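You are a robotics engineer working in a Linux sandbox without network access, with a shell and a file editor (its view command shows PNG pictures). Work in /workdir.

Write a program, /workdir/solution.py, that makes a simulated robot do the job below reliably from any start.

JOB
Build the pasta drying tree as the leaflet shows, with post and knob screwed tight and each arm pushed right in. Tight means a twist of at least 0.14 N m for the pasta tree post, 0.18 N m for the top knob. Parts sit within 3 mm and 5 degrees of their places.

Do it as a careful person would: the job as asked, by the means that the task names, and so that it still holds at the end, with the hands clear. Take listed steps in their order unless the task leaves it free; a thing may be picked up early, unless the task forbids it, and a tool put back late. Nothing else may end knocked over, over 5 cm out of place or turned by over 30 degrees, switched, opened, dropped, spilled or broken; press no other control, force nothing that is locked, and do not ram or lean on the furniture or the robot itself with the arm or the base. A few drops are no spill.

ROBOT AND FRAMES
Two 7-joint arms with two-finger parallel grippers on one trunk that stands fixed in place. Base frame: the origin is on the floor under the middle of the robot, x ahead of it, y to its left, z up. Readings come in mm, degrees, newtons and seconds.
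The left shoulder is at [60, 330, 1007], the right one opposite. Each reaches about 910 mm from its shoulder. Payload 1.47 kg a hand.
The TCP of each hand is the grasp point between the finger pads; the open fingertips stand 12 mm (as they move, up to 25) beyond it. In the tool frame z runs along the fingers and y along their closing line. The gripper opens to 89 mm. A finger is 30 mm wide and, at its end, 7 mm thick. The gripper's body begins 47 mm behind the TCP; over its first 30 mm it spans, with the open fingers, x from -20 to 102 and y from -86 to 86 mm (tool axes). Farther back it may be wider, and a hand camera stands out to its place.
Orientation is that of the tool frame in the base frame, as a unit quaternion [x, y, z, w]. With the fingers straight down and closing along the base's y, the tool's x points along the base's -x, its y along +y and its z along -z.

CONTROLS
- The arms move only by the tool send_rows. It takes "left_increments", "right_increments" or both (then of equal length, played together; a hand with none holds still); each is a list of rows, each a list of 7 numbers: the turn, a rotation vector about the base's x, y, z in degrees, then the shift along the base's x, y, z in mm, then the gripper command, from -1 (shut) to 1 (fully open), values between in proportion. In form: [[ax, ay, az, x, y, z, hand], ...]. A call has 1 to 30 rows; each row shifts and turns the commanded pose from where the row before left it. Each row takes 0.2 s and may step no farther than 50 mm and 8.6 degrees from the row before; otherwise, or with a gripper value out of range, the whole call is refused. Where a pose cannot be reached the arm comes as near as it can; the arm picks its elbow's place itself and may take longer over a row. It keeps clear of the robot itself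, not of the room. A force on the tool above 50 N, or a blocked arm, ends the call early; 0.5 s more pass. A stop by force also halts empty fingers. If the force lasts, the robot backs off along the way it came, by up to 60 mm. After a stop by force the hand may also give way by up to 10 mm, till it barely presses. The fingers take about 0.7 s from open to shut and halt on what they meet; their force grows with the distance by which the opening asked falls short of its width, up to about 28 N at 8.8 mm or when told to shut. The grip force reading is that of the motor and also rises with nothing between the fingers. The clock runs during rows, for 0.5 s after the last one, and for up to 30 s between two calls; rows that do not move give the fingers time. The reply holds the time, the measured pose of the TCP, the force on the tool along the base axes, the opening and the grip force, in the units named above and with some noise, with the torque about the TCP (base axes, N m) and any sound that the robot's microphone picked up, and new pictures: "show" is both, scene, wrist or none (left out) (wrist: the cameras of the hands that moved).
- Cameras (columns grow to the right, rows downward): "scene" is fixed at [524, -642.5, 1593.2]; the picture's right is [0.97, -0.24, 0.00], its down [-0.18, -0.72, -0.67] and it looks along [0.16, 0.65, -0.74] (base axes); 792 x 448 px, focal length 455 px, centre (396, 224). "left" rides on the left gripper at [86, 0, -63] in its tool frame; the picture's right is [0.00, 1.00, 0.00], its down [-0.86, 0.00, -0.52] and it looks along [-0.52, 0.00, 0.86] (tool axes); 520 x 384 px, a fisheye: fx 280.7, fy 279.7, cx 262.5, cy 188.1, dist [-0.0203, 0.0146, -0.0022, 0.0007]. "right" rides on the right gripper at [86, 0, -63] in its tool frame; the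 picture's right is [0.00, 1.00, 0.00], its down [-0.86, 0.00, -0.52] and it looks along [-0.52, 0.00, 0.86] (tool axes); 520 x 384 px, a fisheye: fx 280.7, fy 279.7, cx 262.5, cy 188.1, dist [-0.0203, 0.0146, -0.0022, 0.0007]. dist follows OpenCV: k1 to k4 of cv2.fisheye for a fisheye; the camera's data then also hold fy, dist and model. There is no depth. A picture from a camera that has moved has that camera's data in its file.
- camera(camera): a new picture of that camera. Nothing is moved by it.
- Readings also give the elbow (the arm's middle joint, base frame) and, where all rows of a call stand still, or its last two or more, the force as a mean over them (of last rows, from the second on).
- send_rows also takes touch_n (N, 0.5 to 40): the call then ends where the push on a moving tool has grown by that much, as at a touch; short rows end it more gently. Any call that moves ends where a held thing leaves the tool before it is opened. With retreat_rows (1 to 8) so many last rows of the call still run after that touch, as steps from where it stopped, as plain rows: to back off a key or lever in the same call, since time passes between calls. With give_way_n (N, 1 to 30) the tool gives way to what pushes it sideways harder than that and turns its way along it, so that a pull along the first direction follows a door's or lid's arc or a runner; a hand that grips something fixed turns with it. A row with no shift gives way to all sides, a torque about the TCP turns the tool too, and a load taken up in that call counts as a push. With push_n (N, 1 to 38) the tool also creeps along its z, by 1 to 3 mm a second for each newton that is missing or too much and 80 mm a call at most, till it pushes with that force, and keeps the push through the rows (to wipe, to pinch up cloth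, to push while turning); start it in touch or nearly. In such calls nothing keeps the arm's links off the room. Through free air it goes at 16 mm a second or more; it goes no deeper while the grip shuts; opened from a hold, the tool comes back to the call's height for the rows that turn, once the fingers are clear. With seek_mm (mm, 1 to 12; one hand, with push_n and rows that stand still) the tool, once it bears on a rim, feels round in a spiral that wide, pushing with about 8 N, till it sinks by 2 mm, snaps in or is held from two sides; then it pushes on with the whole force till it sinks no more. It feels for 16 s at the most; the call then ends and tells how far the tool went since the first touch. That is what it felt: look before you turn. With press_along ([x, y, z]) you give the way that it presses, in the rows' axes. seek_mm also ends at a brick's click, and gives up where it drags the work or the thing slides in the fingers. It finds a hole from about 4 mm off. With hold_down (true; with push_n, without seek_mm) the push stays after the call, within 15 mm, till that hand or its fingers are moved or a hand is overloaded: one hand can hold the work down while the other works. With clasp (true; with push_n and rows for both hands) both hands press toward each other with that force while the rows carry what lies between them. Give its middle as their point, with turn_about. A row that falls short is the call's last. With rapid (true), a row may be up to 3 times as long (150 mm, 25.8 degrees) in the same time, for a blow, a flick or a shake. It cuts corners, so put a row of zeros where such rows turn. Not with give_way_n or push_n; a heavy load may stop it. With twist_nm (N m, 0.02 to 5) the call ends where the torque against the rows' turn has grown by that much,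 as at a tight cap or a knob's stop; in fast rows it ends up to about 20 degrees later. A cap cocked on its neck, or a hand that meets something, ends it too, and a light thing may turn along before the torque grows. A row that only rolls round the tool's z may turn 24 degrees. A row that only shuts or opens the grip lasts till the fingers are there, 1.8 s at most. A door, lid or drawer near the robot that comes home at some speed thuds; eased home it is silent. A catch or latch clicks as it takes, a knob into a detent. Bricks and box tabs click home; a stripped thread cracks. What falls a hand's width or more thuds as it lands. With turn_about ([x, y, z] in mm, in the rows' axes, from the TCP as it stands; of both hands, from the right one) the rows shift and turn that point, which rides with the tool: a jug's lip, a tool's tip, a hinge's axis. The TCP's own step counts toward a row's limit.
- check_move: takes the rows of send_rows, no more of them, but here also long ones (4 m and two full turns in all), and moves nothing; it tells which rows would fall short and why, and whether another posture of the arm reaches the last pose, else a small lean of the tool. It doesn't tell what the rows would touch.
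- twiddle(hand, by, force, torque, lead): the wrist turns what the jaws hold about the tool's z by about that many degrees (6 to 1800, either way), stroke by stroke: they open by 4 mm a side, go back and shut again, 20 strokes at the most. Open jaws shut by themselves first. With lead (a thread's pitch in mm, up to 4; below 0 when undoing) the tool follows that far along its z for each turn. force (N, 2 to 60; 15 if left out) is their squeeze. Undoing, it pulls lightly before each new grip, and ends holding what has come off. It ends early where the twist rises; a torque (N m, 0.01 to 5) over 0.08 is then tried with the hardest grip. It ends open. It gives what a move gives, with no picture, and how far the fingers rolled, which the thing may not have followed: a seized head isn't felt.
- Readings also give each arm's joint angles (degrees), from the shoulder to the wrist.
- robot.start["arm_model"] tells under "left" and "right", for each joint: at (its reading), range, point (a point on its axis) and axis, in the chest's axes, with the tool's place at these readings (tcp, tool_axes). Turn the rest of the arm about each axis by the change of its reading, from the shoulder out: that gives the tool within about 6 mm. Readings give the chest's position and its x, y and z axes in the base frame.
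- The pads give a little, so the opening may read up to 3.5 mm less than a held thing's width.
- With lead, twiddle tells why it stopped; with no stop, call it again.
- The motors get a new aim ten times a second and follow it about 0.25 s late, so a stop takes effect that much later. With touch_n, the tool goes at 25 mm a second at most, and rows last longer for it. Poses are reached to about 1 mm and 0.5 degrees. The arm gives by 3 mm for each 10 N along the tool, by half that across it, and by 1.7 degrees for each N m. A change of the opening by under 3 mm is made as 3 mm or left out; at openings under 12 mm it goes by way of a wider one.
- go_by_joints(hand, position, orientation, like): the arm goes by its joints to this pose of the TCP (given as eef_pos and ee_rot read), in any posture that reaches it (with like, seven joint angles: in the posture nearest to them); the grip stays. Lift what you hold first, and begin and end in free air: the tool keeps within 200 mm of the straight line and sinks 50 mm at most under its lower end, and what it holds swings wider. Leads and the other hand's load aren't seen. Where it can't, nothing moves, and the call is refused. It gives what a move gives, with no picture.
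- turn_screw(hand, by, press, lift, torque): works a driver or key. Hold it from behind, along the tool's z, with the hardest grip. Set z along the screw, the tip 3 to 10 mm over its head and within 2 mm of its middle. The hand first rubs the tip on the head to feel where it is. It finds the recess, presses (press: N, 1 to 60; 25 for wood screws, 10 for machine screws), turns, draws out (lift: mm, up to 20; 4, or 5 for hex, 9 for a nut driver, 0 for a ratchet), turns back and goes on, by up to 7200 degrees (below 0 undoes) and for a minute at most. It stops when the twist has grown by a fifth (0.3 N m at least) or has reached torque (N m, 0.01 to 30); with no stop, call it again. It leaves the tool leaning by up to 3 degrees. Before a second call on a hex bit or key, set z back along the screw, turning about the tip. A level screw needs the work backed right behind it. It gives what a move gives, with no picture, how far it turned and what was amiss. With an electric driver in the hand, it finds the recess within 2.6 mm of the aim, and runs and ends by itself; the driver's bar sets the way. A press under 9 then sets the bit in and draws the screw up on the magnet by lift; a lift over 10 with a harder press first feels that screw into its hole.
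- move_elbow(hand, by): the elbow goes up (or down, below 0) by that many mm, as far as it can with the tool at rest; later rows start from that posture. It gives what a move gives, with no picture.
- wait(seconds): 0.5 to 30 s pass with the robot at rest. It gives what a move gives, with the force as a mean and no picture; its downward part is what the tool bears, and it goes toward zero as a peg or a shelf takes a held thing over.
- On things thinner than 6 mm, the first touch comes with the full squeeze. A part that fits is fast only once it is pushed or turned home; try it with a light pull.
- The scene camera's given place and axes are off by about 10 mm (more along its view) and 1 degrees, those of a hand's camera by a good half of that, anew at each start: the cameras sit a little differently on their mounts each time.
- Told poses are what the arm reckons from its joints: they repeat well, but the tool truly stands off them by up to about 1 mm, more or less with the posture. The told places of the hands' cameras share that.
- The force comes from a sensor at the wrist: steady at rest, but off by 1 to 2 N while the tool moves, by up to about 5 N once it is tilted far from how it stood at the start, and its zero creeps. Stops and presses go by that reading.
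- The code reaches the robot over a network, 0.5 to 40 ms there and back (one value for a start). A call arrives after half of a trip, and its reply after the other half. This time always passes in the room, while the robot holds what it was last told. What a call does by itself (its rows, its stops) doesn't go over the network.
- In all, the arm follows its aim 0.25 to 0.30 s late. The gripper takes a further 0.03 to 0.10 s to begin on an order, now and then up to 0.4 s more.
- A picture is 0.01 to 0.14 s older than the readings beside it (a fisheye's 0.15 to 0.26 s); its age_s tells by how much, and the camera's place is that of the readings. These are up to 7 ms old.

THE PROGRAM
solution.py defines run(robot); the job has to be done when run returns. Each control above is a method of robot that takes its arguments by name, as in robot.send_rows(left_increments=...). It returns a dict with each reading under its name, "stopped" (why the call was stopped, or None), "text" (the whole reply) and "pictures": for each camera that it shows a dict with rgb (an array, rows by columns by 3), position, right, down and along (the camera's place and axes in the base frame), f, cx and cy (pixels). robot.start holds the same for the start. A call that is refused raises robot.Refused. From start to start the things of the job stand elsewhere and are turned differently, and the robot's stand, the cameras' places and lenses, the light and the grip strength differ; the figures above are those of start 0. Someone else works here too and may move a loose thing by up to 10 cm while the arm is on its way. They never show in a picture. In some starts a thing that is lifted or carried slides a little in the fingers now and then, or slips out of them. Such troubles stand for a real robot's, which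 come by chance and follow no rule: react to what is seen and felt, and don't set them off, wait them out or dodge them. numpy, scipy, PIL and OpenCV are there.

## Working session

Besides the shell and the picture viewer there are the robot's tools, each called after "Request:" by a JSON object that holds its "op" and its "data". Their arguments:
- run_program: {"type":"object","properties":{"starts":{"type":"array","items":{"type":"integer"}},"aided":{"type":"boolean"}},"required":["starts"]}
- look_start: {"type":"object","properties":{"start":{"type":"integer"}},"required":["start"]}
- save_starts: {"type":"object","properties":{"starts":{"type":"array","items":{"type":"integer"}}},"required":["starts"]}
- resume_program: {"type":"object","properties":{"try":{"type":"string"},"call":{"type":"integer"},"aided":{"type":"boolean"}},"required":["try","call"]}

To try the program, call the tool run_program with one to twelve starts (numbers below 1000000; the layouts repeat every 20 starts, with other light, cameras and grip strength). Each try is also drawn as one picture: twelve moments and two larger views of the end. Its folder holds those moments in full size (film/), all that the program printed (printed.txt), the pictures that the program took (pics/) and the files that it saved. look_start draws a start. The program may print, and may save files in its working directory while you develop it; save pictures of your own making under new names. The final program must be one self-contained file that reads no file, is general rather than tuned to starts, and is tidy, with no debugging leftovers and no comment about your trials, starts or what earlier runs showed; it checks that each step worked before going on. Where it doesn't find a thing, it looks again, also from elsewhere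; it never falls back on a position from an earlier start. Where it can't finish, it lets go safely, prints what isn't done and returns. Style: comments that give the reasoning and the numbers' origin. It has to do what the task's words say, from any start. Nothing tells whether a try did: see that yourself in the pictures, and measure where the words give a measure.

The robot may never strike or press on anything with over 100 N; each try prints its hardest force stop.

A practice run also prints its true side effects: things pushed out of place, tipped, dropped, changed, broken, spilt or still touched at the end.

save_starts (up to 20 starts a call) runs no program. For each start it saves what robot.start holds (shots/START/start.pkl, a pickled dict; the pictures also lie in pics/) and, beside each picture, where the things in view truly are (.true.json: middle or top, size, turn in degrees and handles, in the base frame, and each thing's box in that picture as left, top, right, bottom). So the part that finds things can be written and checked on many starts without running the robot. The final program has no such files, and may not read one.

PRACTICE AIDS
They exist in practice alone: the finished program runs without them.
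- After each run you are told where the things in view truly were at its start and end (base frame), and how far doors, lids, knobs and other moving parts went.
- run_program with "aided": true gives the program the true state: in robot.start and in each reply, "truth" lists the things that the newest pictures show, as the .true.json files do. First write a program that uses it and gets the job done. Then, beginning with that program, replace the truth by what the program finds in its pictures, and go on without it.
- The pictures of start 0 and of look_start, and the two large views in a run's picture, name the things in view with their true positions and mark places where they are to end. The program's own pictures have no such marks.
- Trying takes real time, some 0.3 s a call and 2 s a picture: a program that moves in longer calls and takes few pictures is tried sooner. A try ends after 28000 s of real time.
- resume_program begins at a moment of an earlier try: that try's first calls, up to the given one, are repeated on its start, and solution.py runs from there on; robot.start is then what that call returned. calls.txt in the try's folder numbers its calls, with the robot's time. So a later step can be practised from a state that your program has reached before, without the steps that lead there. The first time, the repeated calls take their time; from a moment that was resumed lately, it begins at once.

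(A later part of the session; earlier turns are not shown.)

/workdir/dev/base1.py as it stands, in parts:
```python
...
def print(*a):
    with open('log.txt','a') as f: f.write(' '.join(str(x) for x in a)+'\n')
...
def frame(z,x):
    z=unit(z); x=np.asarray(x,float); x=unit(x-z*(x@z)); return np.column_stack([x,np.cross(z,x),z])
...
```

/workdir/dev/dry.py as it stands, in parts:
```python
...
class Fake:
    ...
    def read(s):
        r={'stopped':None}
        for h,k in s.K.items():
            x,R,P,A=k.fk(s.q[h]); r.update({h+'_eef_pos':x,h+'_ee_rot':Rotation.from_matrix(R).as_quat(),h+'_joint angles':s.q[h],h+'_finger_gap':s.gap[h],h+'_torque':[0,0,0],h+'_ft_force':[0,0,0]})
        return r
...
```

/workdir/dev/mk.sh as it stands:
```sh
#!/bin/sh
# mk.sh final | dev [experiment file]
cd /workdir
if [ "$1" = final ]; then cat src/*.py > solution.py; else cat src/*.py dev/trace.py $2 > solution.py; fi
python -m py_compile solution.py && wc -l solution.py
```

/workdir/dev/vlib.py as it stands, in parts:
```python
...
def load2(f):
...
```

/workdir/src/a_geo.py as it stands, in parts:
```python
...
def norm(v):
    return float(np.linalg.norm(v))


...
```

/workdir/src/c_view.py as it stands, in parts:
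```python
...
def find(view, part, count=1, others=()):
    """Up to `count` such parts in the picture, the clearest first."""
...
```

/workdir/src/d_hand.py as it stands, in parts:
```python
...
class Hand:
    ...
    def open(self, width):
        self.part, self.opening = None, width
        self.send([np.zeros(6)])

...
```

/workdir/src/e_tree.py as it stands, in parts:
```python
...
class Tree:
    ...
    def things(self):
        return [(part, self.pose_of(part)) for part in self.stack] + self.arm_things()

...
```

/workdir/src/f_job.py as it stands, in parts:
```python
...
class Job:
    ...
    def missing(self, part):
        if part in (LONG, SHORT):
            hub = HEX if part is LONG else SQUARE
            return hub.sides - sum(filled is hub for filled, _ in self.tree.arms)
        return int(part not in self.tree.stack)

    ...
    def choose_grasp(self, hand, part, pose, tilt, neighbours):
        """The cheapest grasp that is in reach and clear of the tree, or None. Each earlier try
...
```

```bash
cd /workdir && dev/mk.sh final && cat dev/dall.sh && sed -n 1,200p dev/dry.py && cat dev/t18.py && cat dev/trace.py
```

```text
1725 solution.py
#!/bin/sh
cd /workdir
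(python dev/dry.py 0 1 2 3 4 5 6 7 8 9 > /tmp/d1 2>&1 & python dev/dry.py 10 11 12 13 14 15 16 17 18 19 > /tmp/d2 2>&1; wait)
cat /tmp/d1 /tmp/d2 | wc -l; cat /tmp/d1 /tmp/d2 | sed 's/  */ /g' | cut -c1-170 | head -${1:-25}
# kinematic dry run of the real Job code: python dev/dry.py starts... [v]
import sys,pickle,json,glob,os
sys.path.insert(0,'/workdir/dev')
from kin import Kin
exec(''.join(open(f).read() for f in sorted(glob.glob('/workdir/src/*.py'))))
np.set_printoptions(precision=0,suppress=True,linewidth=200)
exec(os.environ.get('SET',''))
KEY={FOOT:'foot',POST:'post',HEX:'six',SQUARE:'square',SPACER:'spacer',KNOB:'knob',LONG:'long',SHORT:'short'}
VERB='v' in sys.argv
def who():
    f=sys._getframe(2)
    while f.f_code.co_name in('send','send_rows','move','shift','feel','swing','worm','open','<genexpr>','play'): f=f.f_back
    return f.f_code.co_name
class Fake:
    class Refused(Exception): pass
    def __init__(s,n):
        st=pickle.load(open(f'/workdir/shots/{n}/start.pkl','rb')); s.K={h:Kin(st,h) for h in(LEFT,RIGHT)}
        s.q={h:np.array(st[h+'_joint angles']) for h in s.K}; s.gap={h:88.8 for h in s.K}; s.start=s.read(); s.job=None; s.stat={}
    def read(s):
        r={'stopped':None}
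        for h,k in s.K.items():
            x,R,P,A=k.fk(s.q[h]); r.update({h+'_eef_pos':x,h+'_ee_rot':Rotation.from_matrix(R).as_quat(),h+'_joint angles':s.q[h],h+'_finger_gap':s.gap[h],h+'_torque':[0,0,0],h+'_ft_force':[0,0,0]})
        return r
    def note(s,key,v,w,q):
        if key not in s.stat or v<s.stat[key][0]: s.stat[key]=(v,w,q.copy())
    def go_by_joints(s,hand,position,orientation,like):
        s.q[hand],e=s.K[hand].ik(np.array(position),Rotation.from_quat(orientation).as_matrix(),like); assert e<1; return s.read()
    def move_elbow(s,hand,by):
        x,R,_,_=s.K[hand].fk(s.q[hand]); q=s.q[hand].copy()
        for _ in range(30): q[2]*=.8; q,e=s.K[hand].ik(x,R,q)
        s.q[hand]=q; return s.read()
    def send_rows(s,turn_about=None,**k):
        h=LEFT if 'left_increments' in k else RIGHT; kin=s.K[h]; q=s.q[h]; x,R,_,_=kin.fk(q); w=who(); hand=getattr(s.job,h)
        rows=np.array(k[h+'_increments']); t=s.job.tree; P=surface([x for x in t.things() if not (w=='push' and norm(x[1].p-hand.pose.p)<30)]) if t else []
        if hand.opening: s.gap[h]=hand.opening
        c=None if turn_about is None else x+turn_about
        for row in rows:
            if not row[:6].any(): continue
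            if c is not None: c=c+row[3:6]; x=x+row[3:6]
            q0=q; n=2
            for _ in range(n):
                Q=turn(row[:3],1/n); R=Q@R; x=x+row[3:6]/n if c is None else c+Q@(x-c)
                q,e=kin.ik(x,R,q,it=6,margin=0)
            X,_,PP,A=kin.fk(q); Jm=np.vstack([np.cross(A,X-PP).T,200*A.T]); tool=Pose(x,R)
            s.note('err',-e,w,q); s.note('limit',np.minimum(q-kin.rng[:,0],kin.rng[:,1]-q)[[0,1,2,4,5,6]].min(),w,q); s.note('J4',q[3],w,q)
            s.note('sv',np.linalg.svd(Jm)[1][-1],w,q); s.note('speed',-np.abs(q-q0).max(),w,q)
            if len(P):
                s.note('hand',clearance(tool,s.gap[h],P) if w not in('lower','stroke','turn_till_stiff','place_tree','grip_stack','push_home','align_hubs') else 99,w,q)
                links=np.vstack([np.linspace(PP[3],PP[4],8),np.linspace(PP[4],PP[6],4)])
                s.note('links',np.linalg.norm(links[:,None]-P[::5],axis=2).min()-55,w,q); s.note('linkz',links[:,2].min()-55-740,w,q)
                if hand.part in(LONG,SHORT) and w not in('push','enter'):
                    rod=(tool*hand.hold)(np.outer(np.linspace(hand.part.low,hand.part.high,25),UP)); s.note('rod',np.linalg.norm(rod[:,None]-P,axis=2).min()-5,w,q)
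        s.q[h]=q
        if VERB and rows[:,:6].any(): print('     ',w,h[0],x,q)
        return s.read()
def dry(n,seed=None):
    global find,refit,free_spot
    rob=Fake(n); job=rob.job=Job(rob); tr=json.load(open(f'/workdir/shots/{n}/pics/000_scene.true.json'))['things']; loose={}
    rs=np.random.RandomState(seed or 0)
    for p,k in KEY.items():
        X=[x for x in tr if k in x['name']]
        loose[p]=[lying(at_height(x['centre'],766 if p is POST else 761),x['yaw']+(90 if p is POST else 0)) if p in(POST,LONG,SHORT) else standing(x['centre'],x['yaw']+(90 if p is HEX else 0)) for x in X]
        if not X: return print(n,'lacks',k)
    loose[FOOT][0].p[2]=740
    if loose[POST][0].axis[0]<0: loose[POST][0]=lying(loose[POST][0].p,azimuth_of(-loose[POST][0].axis))
    find=lambda view,kind,*a: loose[kind]
    refit=lambda view,part,pose:(pose,1)
    gap=(loose[POST][0].p[1]+loose[HEX][0].p[1])/2
    free_spot=lambda *a: vec(max(640,loose[LONG][0].p[0]-80),np.clip(40,gap-35,gap+35),740)
    Hand.look=lambda s:None
    Job.show=Job.check_hold=lambda *a:None
    def shut_on(s,w): s.opening=0; rob.gap[s.side]=w; s.readings.update(rob.read()); return True
    Hand.shut_on=shut_on
    def take(s,hand,part,pose,*a):
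        r=take0(s,hand,part,pose,*a); loose[part].remove(pose); return r
    Job.take=take
    def calibrate(s,hand):
        foot=loose[FOOT][0]; hand.move(Pose([560,120*hand.sign,1060],lean(0,31)))
        for azimuth,tilt,distance,aside in ((-35,50,300,(0,70)),(0,20,260,(-40,0)),(35,45,300,(0,-70)),(0,45,230,(20,0))):
            azimuth+=hand.bearing(foot.p); hand.move(aimed_at(standing(foot.p,azimuth)(vec(*aside,28)),lean(azimuth,tilt),distance))
        return foot,None
    Job.calibrate=calibrate; Job.sight_tree=lambda *a,**k:None; Tree.tip_of=lambda *a,n=[0]:(n.append(0),None if len(n)%2==0 else 11)[1]
    Tree.height_of=lambda s,view,part:s.pose_of(part).p[2]; Tree.turn_of=lambda *a:0; Tree.locate=lambda *a,**k:True
    def lower(s,hand,z): hand.shift((z-hand.load[0][1].p[2])*UP,step=10)
    Job.lower=lower
    def push(s,hand,hub,hole):
        way=heading(s.tree.hole_azimuth(hub,hole)); hand.shift(way*(s.tip(hand,hub,hole)-SEAT-2)); hand.worm(way,4,3,1); return True
    Job.push=push
    done=[0]
    def stroke(s,hand,way,sweep):
        stroke0(s,hand,way,sweep); done[0]+=sweep
        if way.width==33 and way.step<2: s.tree.frame=standing(s.tree.frame.p+[2,2,0],s.tree.frame.yaw-4)
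        return done[0]>1400
    Job.stroke=stroke
    worst={}
    for name,step,*a in job.steps():
        rob.stat={}; done[0]=0
        if VERB: print('==',name)
        try: job.tried=None; step(*a)
        except Setback as e: print(n,name,'SETBACK',e,rob.q); job.back_off()
        lim=dict(err=-1,limit=12,J4=35,sv=12,speed=-40,hand=8,links=30,linkz=0,rod=6)
        bad=[f'{k} {v:.0f} {w} {q}' for k,(v,w,q) in rob.stat.items() if v<lim[k]]
        if bad: print(n,name,'|',' | '.join(bad))
take0,stroke0=Job.take,Job.stroke
for n in sys.argv[1:]:
    if n!='v': dry(int(n))
# room and reach of the rescue grasps after the drops of run 041
exec(open('dev/vlib.py').read()); exec(open('src/f_job.py').read())
import re
class R_: start={}
for s in range(12):
  t=open(f'runs/041_start{s}/log.txt').read()
  for name,n in re.findall(r'DROP (spacer|knob) h\d+\n(?:.*\n)*?LOOK (\d+)_survey',t):
    v=load2(f'runs/041_start{s}/{n}'); part=PART[name]; job=Job(R_); job.tree=v.tree; h=job.right
    loose=[(k,p) for k in (HEX,SQUARE,SPACER,KNOB,SHORT) if job.missing(k) for p in find(v,k,job.missing(k),v.tree.things())]
    P=[p for k,p in loose if k is part]
    if not P: print(s,name,'not found'); continue
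    pose=P[0]; nb=[x for x in loose if x[1] is not pose]
    if not has_fallen(part,pose):
        if (s,name)!=(1,'knob'): continue
        pose,_=refit(load2(f'runs/041_start{s}/%03d'%(int(n)+1)),part,pose)
    pts=surface(nb+v.tree.things())
    print(s,name,pose.p,'az %d'%azimuth_of(pose.axis),'ahead %d'%h.bearing(pose.p),' '.join('%d/%d/%d:%s'%(wrap(facing(t)-h.bearing(pose.p)),round(np.degrees(np.arccos(min(1,-t.axis[2])))),o,'%.0f'%min(clearance(t.shifted(UP*z),o,pts) for z in (0,20,HOVER)) if h.reaches(t.shifted(HOVER*UP)) and h.reaches(t) else 'far') for t,o in [job.choose_grasp(h,part,pose,35,nb)[1:3]]) if job.choose_grasp(h,part,pose,35,nb) else None)


# ================================================================ DEV TRACE
import pickle as _pk, sys as _sys, time as _time, traceback as _tb
np.set_printoptions(precision=1, suppress=True, linewidth=220)
KEY={FOOT:'foot',POST:'post',HEX:'six',SQUARE:'square',SPACER:'spacer',KNOB:'knob',LONG:'long',SHORT:'short'}
class T: n=0; truth=None; calls=0; job=None; last=None
def log(*a):
    with open('log.txt','a') as f: f.write(' '.join(('%.2f'%x if isinstance(x,float) else str(x)) for x in a)+'\n')
def _who(skip=('send','move','shift','feel','swing','stir','worm','open','shut_on','look','_send','_look','_move','w','left','<genexpr>')):
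    f=_sys._getframe(1); inner=''
    while f.f_code.co_name in skip: 
        if f.f_code.co_name[0]!='_' and f.f_code.co_name!='send': inner=f.f_code.co_name
        f=f.f_back
    return '%s.%s'%(f.f_code.co_name,inner)
def _true(part,p):
    c=[x for x in (T.truth or []) if KEY[part] in x['name']]
    return min(c,key=lambda x:norm(p-x['centre'])) if c else None
_send0=Hand.send
def _send(s,rows,**o):
    try: return _send0(s,rows,**o)
    finally:
        r=s.readings; w=_who()
        if not w.endswith('.look'):
            log('  ',w,s.side[0],'t%d'%r['time'],s.pose.p,'az%.1f'%wrap(facing(s.pose)),'F',s.reading('ft_force'),'Tz%.2f'%s.reading('torque')[2],'g%.1f'%s.gap,'J',*np.int32(s.reading('joint angles')),('STOP '+r['stopped'][:60]) if r.get('stopped') else '', *[l for l in r['text'].split('\n') if 'sound' in l or 'hear' in l or 'short' in l])
Hand.send=_send
_cam=None
_look0=Hand.look
def _look(s):
    v=_look0(s); T.n+=1; w=_who(('look','_look','sight_tree','w')).split('.')[0]
    v.name='%03d_%s'%(T.n,w); v.truth=T.truth
    tr=T.job.tree
    st=None if tr is None else dict(frame=(tr.frame.p,tr.frame.R),stack={KEY[k]:(p.p,p.R) for k,p in tr.stack.items()},arms={KEY[h]:[i for g,i in tr.arms if g is h] for h in (HEX,SQUARE)})
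    _pk.dump(dict(pic=v.picture,last={k:x for k,x in s.readings.items() if k not in('pictures',)},truth=T.truth,mount=s.mount,tint=s.tint,side=s.side,tree=st,held=(KEY[s.part],s.hold.p,s.hold.R) if s.part else None),open(v.name+'.pkl','wb'))
    log('LOOK',v.name,'t%d'%s.readings['time'],'call',T.calls)
    if s.part:
        p=s.load[0][1]; x=_true(s.part,p.p)
        if x: log('   held-true',p.p-x['centre'],'ztop',x['foot_top_z'],'tilt',x['tilt'],'yaw',x['yaw'])
    on=[x for x in T.truth or [] if x['centre'][2]>800 or 'foot' in x['name']]
    ax=[x for x in on if 'post' in x['name'] and x['tilt'] is not None]
    if on and w not in('take','survey','calibrate'):
        c=vec(*ax[0]['centre']) if ax else None
        log('   TRUE',*[('%s r%.1f z%d y%d;'%(x['name'][:1].upper(),norm((vec(*x['centre'])-c)[:2]),x['centre'][2],x['yaw']) if 'drying' in x['name'] and c is not None else '%s %s y%d t%d;'%(x['name'].replace('pasta tree ','')[:4],np.int32(x['centre']),x['yaw'],x['tilt'])) for x in on])
    return v
Hand.look=_look
_refit0=refit
def refit(view,part,pose,others=(),*a,**k):
    p,s=_refit0(view,part,pose,others,*a,**k)
    if _sys._getframe(1).f_code.co_name not in('find','<listcomp>'):
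        x=_true(part,p.p); log('   refit',part.name,'s',s,'moved',p.p-pose.p,'err',x and p.p-x['centre'])
    return p,s
_find0=find
def find(view,part,*a,**k):
    F=_find0(view,part,*a,**k)
    e=[norm(p.p-_true(part,p.p)['centre']) if _true(part,p.p) else -1 for p in F]
    log('   find',part.name,len(F),np.array(e)); return F
_cal0=calibrate
def calibrate(views,foot):
    r=_cal0(views,foot); x=_true(FOOT,foot.p); log('   CAL',np.round(r[0],2).tolist(),r[1].p,'s',r[2],x and x['centre']); return r
_loc0=Tree.locate
def _loc(s,view,*a,**k):
    f=s.frame; r=_loc0(s,view,*a,**k); x=_true(POST if POST in s.stack else FOOT,f.p); h=_true(HEX,f.p)
    log('   locate',r,'by',(s.frame.p-f.p)[:2],'%.1f'%wrap(s.frame.yaw-f.yaw),'err',x and (s.frame.p-x['centre'])[:2],HEX in s.stack and h and '%.1f'%wrap(s.pose_of(HEX).yaw-h['yaw'],30),'s',agreement(view,s.shape(s.stack),s.frame,s.arm_things()+list(a[0] if a else ()))); return r
Tree.locate=_loc
_ho0=Tree.height_of
def _ho(s,view,part):
    r=_ho0(s,view,part); x=_true(part,s.pose_of(part).p); log('   height',part.name,r and float(r),'true',x and x['centre'][2],'hub yaw err',*['%.1f'%wrap(s.pose_of(h).yaw-_true(h,s.frame.p)['yaw'],30) for h in (HEX,SQUARE) if h in s.stack and _true(h,s.frame.p)]); return r
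Tree.height_of=_ho
_sa0=Tree.tip_of
def _sa(s,view,hub,hole):
    part=ARM_OF[hub]; r=_sa0(s,view,hub,hole); x=_true(part,s.arm_pose(hub,hole).p); h=_true(hub,s.frame.p)
    log('   ARM tip',r if r is None else float(r),'true',x and h and norm((vec(*x['centre'])-h['centre'])[:2])-part.length/2); return r
Tree.tip_of=_sa
_sl0=Hand.seen_load
def _sl(s,view,others=()):
    r=_sl0(s,view,others); part,pose=s.load[0]; x=_true(part,pose.p); e=np.outer([part.low,0,part.high],UP)
    log('   HOLD',part.name,'seen-believed',np.linalg.norm(r(e)-pose(e),axis=1),r.p-pose.p,'ang',float(turn_between(pose.R,r.R)@s.pose.R[:,1]),'true-believed',x and x['centre']-pose.p,'s',agreement(view,part,r,others),'unseen' if r.p is pose.p or not norm(r.p-pose.p) else '')
    _pk.dump(dict(part=KEY[part],tool=(s.pose.p,s.pose.R),hold=(s.hold.p,s.hold.R),origin=(s.origin.p,s.origin.R),gap=s.gap),open(view.name+'.hold','wb')); return r
Hand.seen_load=_sl
_re0=Hand.raise_elbow
def _re(s):
    j=s.reading('joint angles'); p=s.pose.p; _re0(s)
    if abs(j[2])>20: log('   elbow',j,s.reading('joint angles'),s.pose.p-p,s.readings['text'][:80].replace('\n',' '))
Hand.raise_elbow=_re
_tp0=Hand.take_posture
def _tp(s,g):
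    j=s.reading('joint angles'); t=s.readings['time']; _tp0(s,g)
    if s.readings['time']>t: log('   posture',np.int32(j),np.int32(s.reading('joint angles')),s.pose.p,'dt',s.readings['time']-t,s.readings.get('stopped'))
Hand.take_posture=_tp
_mv0=Hand.move
def _move(s,*goals,**k):
    tr=T.job.tree
    if tr is not None and len(tr.stack)>1:
        P=surface(tr.things()); path=[s.pose,*goals]; c=[]
        for a,b in zip(path,path[1:]):
            t=np.r_[b.p-a.p,turn_between(a.R,b.R)]
            c+=[clearance(a.nudged(t*u),max(s.opening,s.gap),P) for u in np.linspace(0,1,8)]
        if min(c)<min(c[0],c[-1],15)-1: log('   NEAR',_who(),np.array(c))
    if not all(s.reaches(g) for g in goals): log('   FAR',_who(),goals[-1].p)
    return _mv0(s,*goals,**k)
Hand.move=_move
_si=Setback.__init__
def _setback(s,*a): log('SETBACK',*a); _si(s,*a)
Setback.__init__=_setback
def _step(name):
    f=getattr(Job,name)
    def w(s,*a,**k):
        log('== STEP',name,*[getattr(x,'name',getattr(x,'side',x)) for x in a],'call',T.calls,'t',s.left.readings['time'])
        if s.tree is not None:
            tr=s.tree
            _pk.dump(dict(mounts=[(h.mount,h.tint,h.opening) for h in (s.left,s.right)],trays=[s.trays[h] for h in (s.left,s.right)],frame=(tr.frame.p,tr.frame.R),stack={KEY[k]:(p.p,p.R) for k,p in tr.stack.items()},arms={KEY[h]:[i for g,i in tr.arms if g is h] for h in (HEX,SQUARE)},n=T.n,spot=s.spot),open('state_%04d.pk'%T.calls,'wb'))
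        return f(s,*a,**k)
    setattr(Job,name,w)
for _n in ('get_ready','set_post','thread','screw','place_tree','align_hubs','add_arm'): _step(_n)
class _Robot:
    def __init__(s,r): s._r=r; s.start=r.start; s.Refused=r.Refused
    def __getattr__(s,n):
        f=getattr(s._r,n)
        def g(**k):
            T.calls+=1; r=f(**k)
            if n=='camera':
                t=r.get('truth'); T.truth=t.get('things',t) if isinstance(t,dict) else t
            return r
        return g
_ji=Job.__init__
def _jinit(s,r): _ji(s,r); T.job=s
Job.__init__=_jinit
def restore(robot):
    job=Job(robot); d=_pk.loads(STATE); K={v:k for k,v in KEY.items()}
    for h,(m,t,o),tray in zip((job.left,job.right),d['mounts'],d['trays']): h.mount,h.tint,h.opening=m,t,o; job.trays[h]=tray
    job.tree=Tree(Pose(*d['frame'])); job.tree.stack={K[k]:Pose(*p) for k,p in d['stack'].items()}
    job.tree.arms={(K[h],i) for h,a in d['arms'].items() for i in a}; T.n=d['n']; job.spot=d.get('spot',job.tree.frame.p)
    if d['held']:
        h=getattr(job,d['held'][0]); h.part=K[d['held'][1]]; h.hold=Pose(*d['held'][2:])
    return job
_run0=run
def run(robot):
    t=_time.process_time()
    try: (experiment if 'experiment' in globals() else _run0)(_Robot(robot))
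    except Exception: log(_tb.format_exc()); print(_tb.format_exc()[-400:])
    log('END cpu',_time.process_time()-t,'calls',T.calls)
```

```bash
cd /workdir && nproc && free -g && awk 'length>100 {print FILENAME":"FNR": "length}' src/*.py
```

```text
2
               total        used        free      shared  buff/cache   available
Mem:               3           0           3           0           0           3
Swap:              0           0           0
src/c_view.py:168: 101
src/f_job.py:95: 103
src/f_job.py:96: 106
src/f_job.py:150: 103
src/f_job.py:151: 103
src/f_job.py:209: 104
src/f_job.py:309: 102
src/f_job.py:358: 102
src/f_job.py:481: 103
src/f_job.py:541: 103
src/f_job.py:559: 138
src/f_job.py:591: 107
src/f_job.py:629: 101
src/f_job.py:634: 102
src/f_job.py:636: 104
src/f_job.py:704: 101
src/f_job.py:752: 102
```

```bash
cd /workdir && cat dev/vlib.py && cat > dev/t19.py <<'EOF'
# cost of the normal grasps on recorded surveys
exec(open('dev/vlib.py').read()); exec(open('src/f_job.py').read())
import re,sys
class R_: start={}
for run in sys.argv[1:]:
  t=open(f'runs/{run}/log.txt').read(); out=[]
  for blk in t.split('== STEP')[1:]:
    m=re.search(r'LOOK (\d+)_survey',blk)
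    if not m: continue
    head=blk.split('\n')[0]
    if 'set_post' in head: part,tilts=POST,(0,)
    elif 'thread' in head: part=[p for p in (HEX,SQUARE,SPACER,KNOB) if p.name in head][0]; tilts=({HEX:56,SPACER:40}.get(part,35),)
    elif 'add_arm' in head: part,tilts=(LONG if 'left' in head else SHORT),(25,35)
    else: continue
    v=load2(f'runs/{run}/{m.group(1)}'); job=Job(R_); job.tree=v.tree; h=job.left if part in(POST,LONG) else job.right
    kinds=(POST,LONG) if h is job.left else (HEX,SQUARE,SPACER,KNOB,SHORT)
    loose=[(k,p) for k in kinds if job.missing(k) for p in find(v,k,job.missing(k),v.tree.things())]
    P=sorted([p for k,p in loose if k is part],key=lambda p:norm((p.p-v.tree.frame.p)[:2]))
    for tilt in tilts[:1]:
      G=[job.choose_grasp(h,part,p,tilt,[x for x in loose if x[1] is not p]) for p in P]
      out.append(part.name[:3]+':'+','.join('None' if g is None else '%.1f%s/%d'%(g.cost,'R'*g.is_rescue,g.opening) for g in G))
  print(run,' '.join(out))
EOF
ls -d runs/039_* | xargs -n1 basename | tr '\n' ' '; time python dev/t19.py $(ls -d runs/039_* | xargs -n1 basename | head -6)
```

```text
import pickle,glob,sys,time
for _f in ('a_geo','b_parts','c_view'): exec(open('/workdir/src/%s.py'%_f).read())
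np.set_printoptions(precision=2,suppress=True,linewidth=200)
TINT={}
def load(f,mount=np.zeros(6),tint=None):
    d=pickle.load(open(f,'rb')); l=d['last']
    h=min(('left','right'),key=lambda h:norm(np.array(l[h+'_eef_pos'])-d['pic']['position']))
    if isinstance(mount,dict): mount=mount[h]
    if tint is None:
        k=f.rsplit('/',1)[0]+'/c%s0.pkl'%h[0]
        if k not in TINT: TINT[k]=table_tint(load(k,mount,0))
        tint=TINT[k]
    v=View(d['pic'],Pose(l[h+'_eef_pos'],Rotation.from_quat(l[h+'_ee_rot']).as_matrix()),l[h+'_finger_gap'],mount,tint); v.truth=d['truth']; v.hand=h; v.name=f; return v
def true(v,n): return [x for x in v.truth if n in x['name']]
RUNS=sorted(glob.glob('runs/01[67]_start*'),key=lambda s:int(s.split('start')[1]))
MOUNTS=pickle.load(open('dev/mounts.pkl','rb'))
KEY={FOOT:'foot',POST:'post',HEX:'six',SQUARE:'square',SPACER:'spacer',KNOB:'knob',LONG:'long',SHORT:'short'}
def draw(v,things,sc=2,others=(),text=''):
    hidden=v.blind
    im=cv2.resize(v.rgb[...,::-1],None,fx=sc,fy=sc,interpolation=cv2.INTER_CUBIC)
    cs,_=cv2.findContours(cv2.resize(np.uint8(hidden),None,fx=sc,fy=sc),cv2.RETR_LIST,cv2.CHAIN_APPROX_NONE); cv2.drawContours(im,cs,-1,(255,0,255),1)
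    for part,pose in things:
        P,W=v.contour(part,pose,[o for o in others if o[1] is not pose])
        if len(P)==0: continue
        px,n,s=v.edges(P,W,2); q=v.project(P); ok=(np.linalg.norm(px-q,axis=1)<0.9)&(s>WEAK_EDGE)
        for p,o in zip(q,ok): cv2.circle(im,tuple(np.int32(np.round((p+.5)*sc-.5))),1 if sc>2 else 0,(0,255,0) if o else (0,0,255),-1)
    cv2.putText(im,v.name[5:-4]+' '+text,(4,16),0,0.55,(0,255,255),1)
    return im
def sheet(ims,cols,out='v/a.png'):
    h,w=ims[0].shape[:2]; M=np.zeros((h*-(-len(ims)//cols),w*cols,3),np.uint8)
    for k,i in enumerate(ims): M[k//cols*h:k//cols*h+h,k%cols*w:k%cols*w+w]=i
    cv2.imwrite(out,M)
for _f in ('d_hand','e_tree'): exec(open('/workdir/src/%s.py'%_f).read())
PART={v:k for k,v in KEY.items()}
def load2(f):
    f=glob.glob(f+'*.pkl')[0] if not f.endswith('.pkl') else f
    d=pickle.load(open(f,'rb')); l=d['last']; h=d['side']
    v=View(d['pic'],Pose(l[h+'_eef_pos'],Rotation.from_quat(l[h+'_ee_rot']).as_matrix()),l[h+'_finger_gap'],d['mount'],d['tint']); v.truth=d['truth']; v.name=f; v.side=h; v.last=l
    v.tree=None
    if d['tree']:
        t=d['tree']; v.tree=Tree(Pose(*t['frame'])); v.tree.stack={PART[k]:Pose(*p) for k,p in t['stack'].items()}
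        v.tree.arms={(PART[h],i) for h,a in t['arms'].items() for i in a}
    v.load=[(PART[d['held'][0]],v.tool*Pose(*d['held'][1:]))] if d['held'] else []
    return v
039_start17 039_start22 039_start27 039_start35 039_start40 039_start41 039_start45 039_start46 039_start49 039_start50 039_start51 039_start54 039_start17 
039_start22 
039_start27 
039_start35 
039_start40 
039_start41 xargs: basename: terminated by signal 13

real	0m1.516s
user	0m0.863s
sys	0m0.190s
```

```bash
cd /workdir && ls runs/039_start17 | head -20; grep -n "STEP" runs/039_start17/log.txt | head -5; grep -n LOOK runs/039_start17/log.txt | sed -n 10,16p; df -h /workdir | tail -1
```

```text
001_calibrate.pkl
002_calibrate.pkl
003_calibrate.pkl
004_calibrate.pkl
005_calibrate.pkl
006_calibrate.pkl
007_calibrate.pkl
008_calibrate.pkl
009_calibrate.pkl
010_calibrate.pkl
011_look_round.pkl
012_take.pkl
013_take.pkl
014_set_post.hold
014_set_post.pkl
015_inspect.pkl
016_turn_till_stiff.pkl
017_turn_till_stiff.pkl
018_turn_till_stiff.pkl
019_turn_till_stiff.pkl
1:== STEP get_ready call 0 t 0.00
29:== STEP set_post call 42 t 51.70
74:== STEP screw post call 80 t 104.40
267:== STEP place_tree call 264 t 359.40
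292:== STEP thread six-sided hub call 286 t 387.80
27:LOOK 010_calibrate t51 call 42
34:LOOK 011_look_round t60 call 49
39:LOOK 012_take t65 call 52
47:LOOK 013_take t74 call 60
54:LOOK 014_set_post t85 call 67
70:LOOK 015_inspect t104 call 80
78:LOOK 016_turn_till_stiff t110 call 85
/dev/vda        252G   14G   68G  17% /
```

```bash
cd /workdir && sed -i 's/_survey/_(?:survey|look_round)/' dev/t19.py && (time python dev/t19.py 039_start17 039_start22 039_start27 039_start35 039_start40 039_start41 > /tmp/o1 2>&1 & python dev/t19.py 039_start45 039_start46 039_start49 039_start50 039_start51 039_start54 > /tmp/o2 2>&1; wait); cat /tmp/o1 /tmp/o2
```

```text
039_start17 pos:0.0/48 six:0.0/80 spa:0.0/51 squ:0.0/78 kno:0.0/57 kno:0.0/57 kno:0.0/57 kno:0.0/57 kno:0.0/57 kno:0.0/57
039_start22 pos:0.0/48 six:0.0/80 spa:0.0/51 squ:0.0/78 kno:0.0/57 lon:0.0/24,0.0/24,0.0/24,0.0/24,0.0/24,0.0/24 lon:0.0/24,0.0/24,0.0/24,0.0/24,0.0/24 lon:0.0/24,0.0/24,0.0/24,0.0/24 lon:0.0/24,0.0/24,0.0/24 lon:0.0/24,0.0/24 lon:0.0/24 sho:0.0/24,0.0/24,0.0/24,0.0/24 sho:0.0/24,0.0/24,0.0/24 sho:0.0/24,0.0/24 sho:0.0/24
039_start27 pos:0.0/48 six:0.0/80 spa:0.0/51 squ:0.0/78 kno:0.0/57 lon:0.0/24,0.0/24,0.0/24,0.0/24,0.0/24,0.0/24 lon:0.0/24,0.0/24,0.0/24,0.0/24,0.0/24 lon:0.0/24,0.0/24,0.0/24,0.0/24 lon:0.0/24,0.0/24,0.0/24 lon:0.0/24,0.0/24 lon:0.0/24 sho:0.0/24,0.0/24,0.0/24,0.0/24 sho:0.0/24,0.0/24,0.0/24 sho:0.0/24,0.0/24 sho:0.0/24
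039_start35 pos:0.0/48 six:0.0/80 spa:0.0/51 squ:0.0/78 kno:0.0/57 lon:0.0/24,0.0/24,0.0/24,0.0/24,0.0/24,0.0/24 lon:0.0/24,0.0/24,0.0/24,0.0/24,0.0/24 lon:0.0/24,0.0/24,0.0/24,0.0/24 lon:0.0/24,0.0/24,0.0/24 lon:0.0/24,0.0/24 lon:0.0/24 sho:0.0/24,0.0/24,0.0/24,0.0/24 sho:0.0/24,0.0/24,0.0/24 sho:0.0/17,0.0/17,0.0/24 sho:0.0/17,0.0/17 sho:0.0/17,0.0/17 sho:0.0/17,0.0/17 sho:0.0/17,0.0/17 sho:0.0/17,0.0/17 sho:0.0/17,0.0/17
039_start40 pos:0.0/48 six:0.0/80 spa:0.0/51 squ:0.0/78 kno:0.0/57 lon:0.0/24,0.0/24,0.0/24,0.0/24,0.0/24,0.0/24 lon:0.0/24,0.0/24,0.0/24,0.0/24,0.0/24 lon:0.0/24,0.0/24,0.0/24,0.0/24 lon:0.0/24,0.0/24,0.0/24 lon:0.0/24,0.0/24 lon:0.0/24 sho:0.0/24,0.0/24,0.0/24,0.0/24 sho:0.0/24,0.0/24,0.0/24 sho:0.0/24,0.0/24 sho:0.0/24
039_start41 pos:0.0/48 six:0.0/80 spa:0.0/51 squ:0.0/78 kno:0.0/57 lon:0.0/24,0.0/24,0.0/24,0.0/24,0.0/24,0.0/24 lon:0.0/24,0.0/24,0.0/24,0.0/24,0.0/24 lon:0.0/24,0.0/24,0.0/24,0.0/24 lon:0.0/24,0.0/24,0.0/24 lon:0.0/24,0.0/24 lon:0.0/24 sho:0.0/24,0.0/24,0.0/24,0.0/24 sho:0.0/24,0.0/24,0.0/24 sho:0.0/24,0.0/24 sho:0.0/24
039_start45 pos:0.0/48 six:0.0/80 spa:0.0/51 squ:0.0/78 kno:0.0/57 lon:0.0/24,0.0/24,0.0/24,0.0/24,0.0/24,0.0/24 lon:0.0/24,0.0/24,0.0/24,0.0/24,0.0/24 lon:0.0/24,0.0/24,0.0/24,0.0/24 lon:0.0/24,0.0/24,0.0/24 lon:0.0/24,0.0/24 lon:0.0/24 sho:0.0/24,0.0/24,0.0/24,0.0/24 sho:0.0/24,0.0/24,0.0/24 sho:0.0/24,0.0/24 sho:0.0/24
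039_start46 pos:0.0/48 six:0.0/80 spa:0.0/51 squ:0.0/78 kno:0.0/57 lon:0.0/24,0.0/24,0.0/24,0.0/24,0.0/24,0.0/24 lon:0.0/24,0.0/24,0.0/24,0.0/24,0.0/24 lon:0.0/24,0.0/24,0.0/24,0.0/24 lon:0.0/24,0.0/24,0.0/24 lon:0.0/24,0.0/24 lon:0.0/24 sho:0.0/24,0.0/24,0.0/24,0.0/24 sho:0.0/24,0.0/24,0.0/24 sho:0.0/24,0.0/24 sho:0.0/24
039_start49 pos:0.0/48 six:0.0/80 spa:0.0/51 squ:0.0/78 kno:0.0/57 lon:0.0/24,0.0/24,0.0/24,0.0/24,0.0/24,0.0/24 lon:0.0/24,0.0/24,0.0/24,0.0/24,0.0/24 lon:0.0/24,0.0/24,0.0/24,0.0/24 lon:0.0/24,0.0/24,0.0/24 lon:0.0/24,0.0/24 lon:0.0/24 sho:0.0/24,0.0/24,0.0/24,0.0/24 sho:0.0/24,0.0/24,0.0/24 sho:0.0/24,0.0/24 sho:0.0/24
039_start50 pos:0.0/48 six:0.0/80 spa:0.0/51 squ:0.0/78 kno:0.0/57 lon:0.0/24,0.0/24,0.0/24,0.0/24,0.0/24,0.0/24 lon:0.0/24,0.0/24,0.0/24,0.0/24,0.0/24 lon:0.0/24,0.0/24,0.0/24,0.0/24 lon:0.0/24,0.0/24,0.0/24 lon:0.0/24,0.0/24 lon:0.0/24 sho:0.0/24,0.0/24,0.0/24,0.0/24 sho:0.0/24,0.0/24,0.0/24 sho:0.0/24,0.0/24 sho:0.0/24
039_start51 pos:0.0/48 six:0.0/80 spa:0.0/51 squ:0.0/78 kno:0.0/57 lon:0.0/24,0.0/24,0.0/24,0.0/24,0.0/24,0.0/24 lon:0.0/24,0.0/24,0.0/24,0.0/24,0.0/24 lon:0.0/24,0.0/24,0.0/24,0.0/24 lon:0.0/24,0.0/24,0.0/24 lon:0.0/24,0.0/24 lon:0.0/24 sho:0.0/24,0.0/24,0.0/24,0.0/24 sho:0.0/24,0.0/24,0.0/24 sho:0.0/24,0.0/24 sho:0.0/24
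039_start54 pos:0.0/48 six:0.0/80 spa:0.0/51 squ:0.0/78 kno:0.0/57 lon:0.0/24,0.0/24,0.0/24,0.0/24,0.0/24,0.0/24 lon:0.0/24,0.0/24,0.0/24,0.0/24,0.0/24 lon:0.0/24,0.0/24,0.0/24,0.0/24 lon:0.0/24,0.0/24,0.0/24 lon:0.0/24,0.0/24 lon:0.0/24 sho:0.0/24,0.0/24,0.0/24,0.0/24 sho:0.0/24,0.0/24,0.0/24 sho:0.0/24,0.0/24 sho:0.0/24
real	1m32.785s
user	1m29.813s
sys	0m0.321s
```

```bash
cd /workdir && grep -h posture runs/042_*/log.txt runs/039_*/log.txt | python -c "
import sys,re,numpy as np
for l in sys.stdin:
    m=re.findall(r'\[([^\]]*)\]',l); a=np.array(m[0].split(),float); b=np.array(m[1].split(),float)
    if abs(a[::2]).max()>85 and abs(a[0])<38 or abs(b[::2]).max()>60: print(l.strip()[:170])
" | head -40; grep -c posture runs/042_*/log.txt | tr '\n' ' '
```

```text
posture [  16   51  -14   25 -150  -90  125] [  21    7  -41   90 -162  -55  154] [ 539.7 -419.2 1084.7] dt 6.90 None
posture [  18   52  -28   26 -138  -92  122] [-15 -19   2 129  11  40 -19] [ 540.1 -419.6 1084.4] dt 5.20 None
posture [-30   8  -9 102   1  69 139] [-13 -20   0 129  10  40 -18] [ 539.2 -419.9 1085. ] dt 3.90 None
posture [ -76   17   79   90  160  -55 -175] [ -79   30   96   93  139  -61 -159] [ 539.6 -420.  1085.7] dt 5.40 None
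posture [  13   83   85   21   96  -94 -166] [-16 -19   3 129  11  40 -19] [ 539.6 -419.2 1084.8] dt 4.10 None
posture [  5  10 -43 101   7  71 140] [-14 -19   1 129  11  40 -19] [ 539.7  419.8 1084.6] dt 3.90 None
posture [  26   -3    3  117    0   65 -150] [-14 -19   1 129  10  40 -19] [ 540.1  419.8 1084.7] dt 3.30 None
posture [  27  -15   -4  123   -1   71 -156] [-14 -19   1 129  11  40 -19] [ 539.6  420.4 1084.8] dt 3.50 None
runs/042_start12/log.txt:14 runs/042_start13/log.txt:15 runs/042_start14/log.txt:13 runs/042_start15/log.txt:15 runs/042_start16/log.txt:11 runs/042_start17/log.txt:20 runs/042_start18/log.txt:13 runs/042_start19/log.txt:16 runs/042_start3/log.txt:18 runs/042_start35/log.txt:12 runs/042_start4/log.txt:17 runs/042_start6/log.txt:14 
```

```bash
cd /workdir && for d in runs/042_* runs/039_*; do echo -n "$d "; grep TRUE $d/log.txt | tail -1 | grep -o '[LS] r[0-9.]*' | sed 's/ r//' | tr '\n' ' '; echo; done
```

```text
runs/042_start12 L106.0 L106.2 L107.0 L105.8 L106.0 L106.0 S79.0 S79.0 S78.0 S79.0 
runs/042_start13 L106.0 L106.2 L106.3 L105.7 L106.0 L105.2 S78.0 S79.0 S78.1 S79.0 
runs/042_start14 L106.1 L106.4 L105.5 L106.9 L105.6 L106.1 S79.0 S79.1 S79.0 S79.0 
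runs/042_start15 L106.0 L106.2 L105.7 L106.6 L105.8 L106.0 S78.0 S79.0 S78.0 S79.0 
runs/042_start16 L106.1 L105.8 L106.3 L106.6 L106.0 
runs/042_start17 L106.9 L105.7 L106.0 L105.2 L106.5 L106.0 S78.0 S79.0 S79.0 S78.0 
runs/042_start18 L106.7 L106.0 L105.6 L105.7 L106.2 L106.0 S79.0 S78.0 S79.0 S78.0 
runs/042_start19 L106.0 L106.2 L106.1 L105.7 L106.3 L106.0 S79.0 S78.0 S79.0 S79.0 
runs/042_start3 L106.0 L106.2 L106.6 L106.3 L106.2 L106.1 S78.0 S79.0 S78.0 S79.0 
runs/042_start35 L106.0 L106.0 L106.1 L107.0 L107.0 L107.0 S79.0 S79.0 S78.0 S78.0 
runs/042_start4 L105.8 L106.7 L105.2 L106.0 
runs/042_start6 L106.1 L106.0 L105.7 L105.9 L106.4 L106.4 S79.2 S79.4 S78.2 S78.2 
runs/039_start17 
runs/039_start22 L106.0 L106.5 L106.2 L106.0 L106.3 L106.1 S79.0 S79.0 S78.0 S79.0 
runs/039_start27 L106.0 L106.2 L105.3 L106.7 L105.7 L106.1 S79.0 S79.1 S78.0 S79.0 
runs/039_start35 L106.2 L106.4 L106.3 L106.5 L106.4 L106.1 S78.1 S78.2 
runs/039_start40 L106.0 L106.2 L106.1 L106.7 L106.2 L106.0 S79.0 S79.0 S78.0 S79.0 
runs/039_start41 L105.1 L105.6 L105.8 L106.5 L106.7 L107.1 S79.0 S79.1 S79.0 S78.0 
runs/039_start45 L106.0 L105.7 L105.8 L106.3 L106.2 L106.0 S79.0 S78.0 S79.0 S78.0 
runs/039_start46 L105.8 L105.7 L105.4 L106.4 L106.5 L106.9 S79.5 S79.8 S78.3 S78.5 
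runs/039_start49 L106.0 L106.7 L105.7 L106.6 L106.3 L107.0 S80.0 S79.0 S79.0 S78.0 
runs/039_start50 L106.2 L106.5 L105.9 L106.5 L106.5 L106.5 S78.2 S78.3 S79.2 S78.2 
runs/039_start51 L106.0 L105.7 L106.9 L105.7 L106.3 L106.0 S79.0 S79.1 S79.0 S78.0 
runs/039_start54 L106.0 L106.6 L105.2 L106.7 L105.3 L106.0 S79.0 S79.0 S78.0 S78.0 
```

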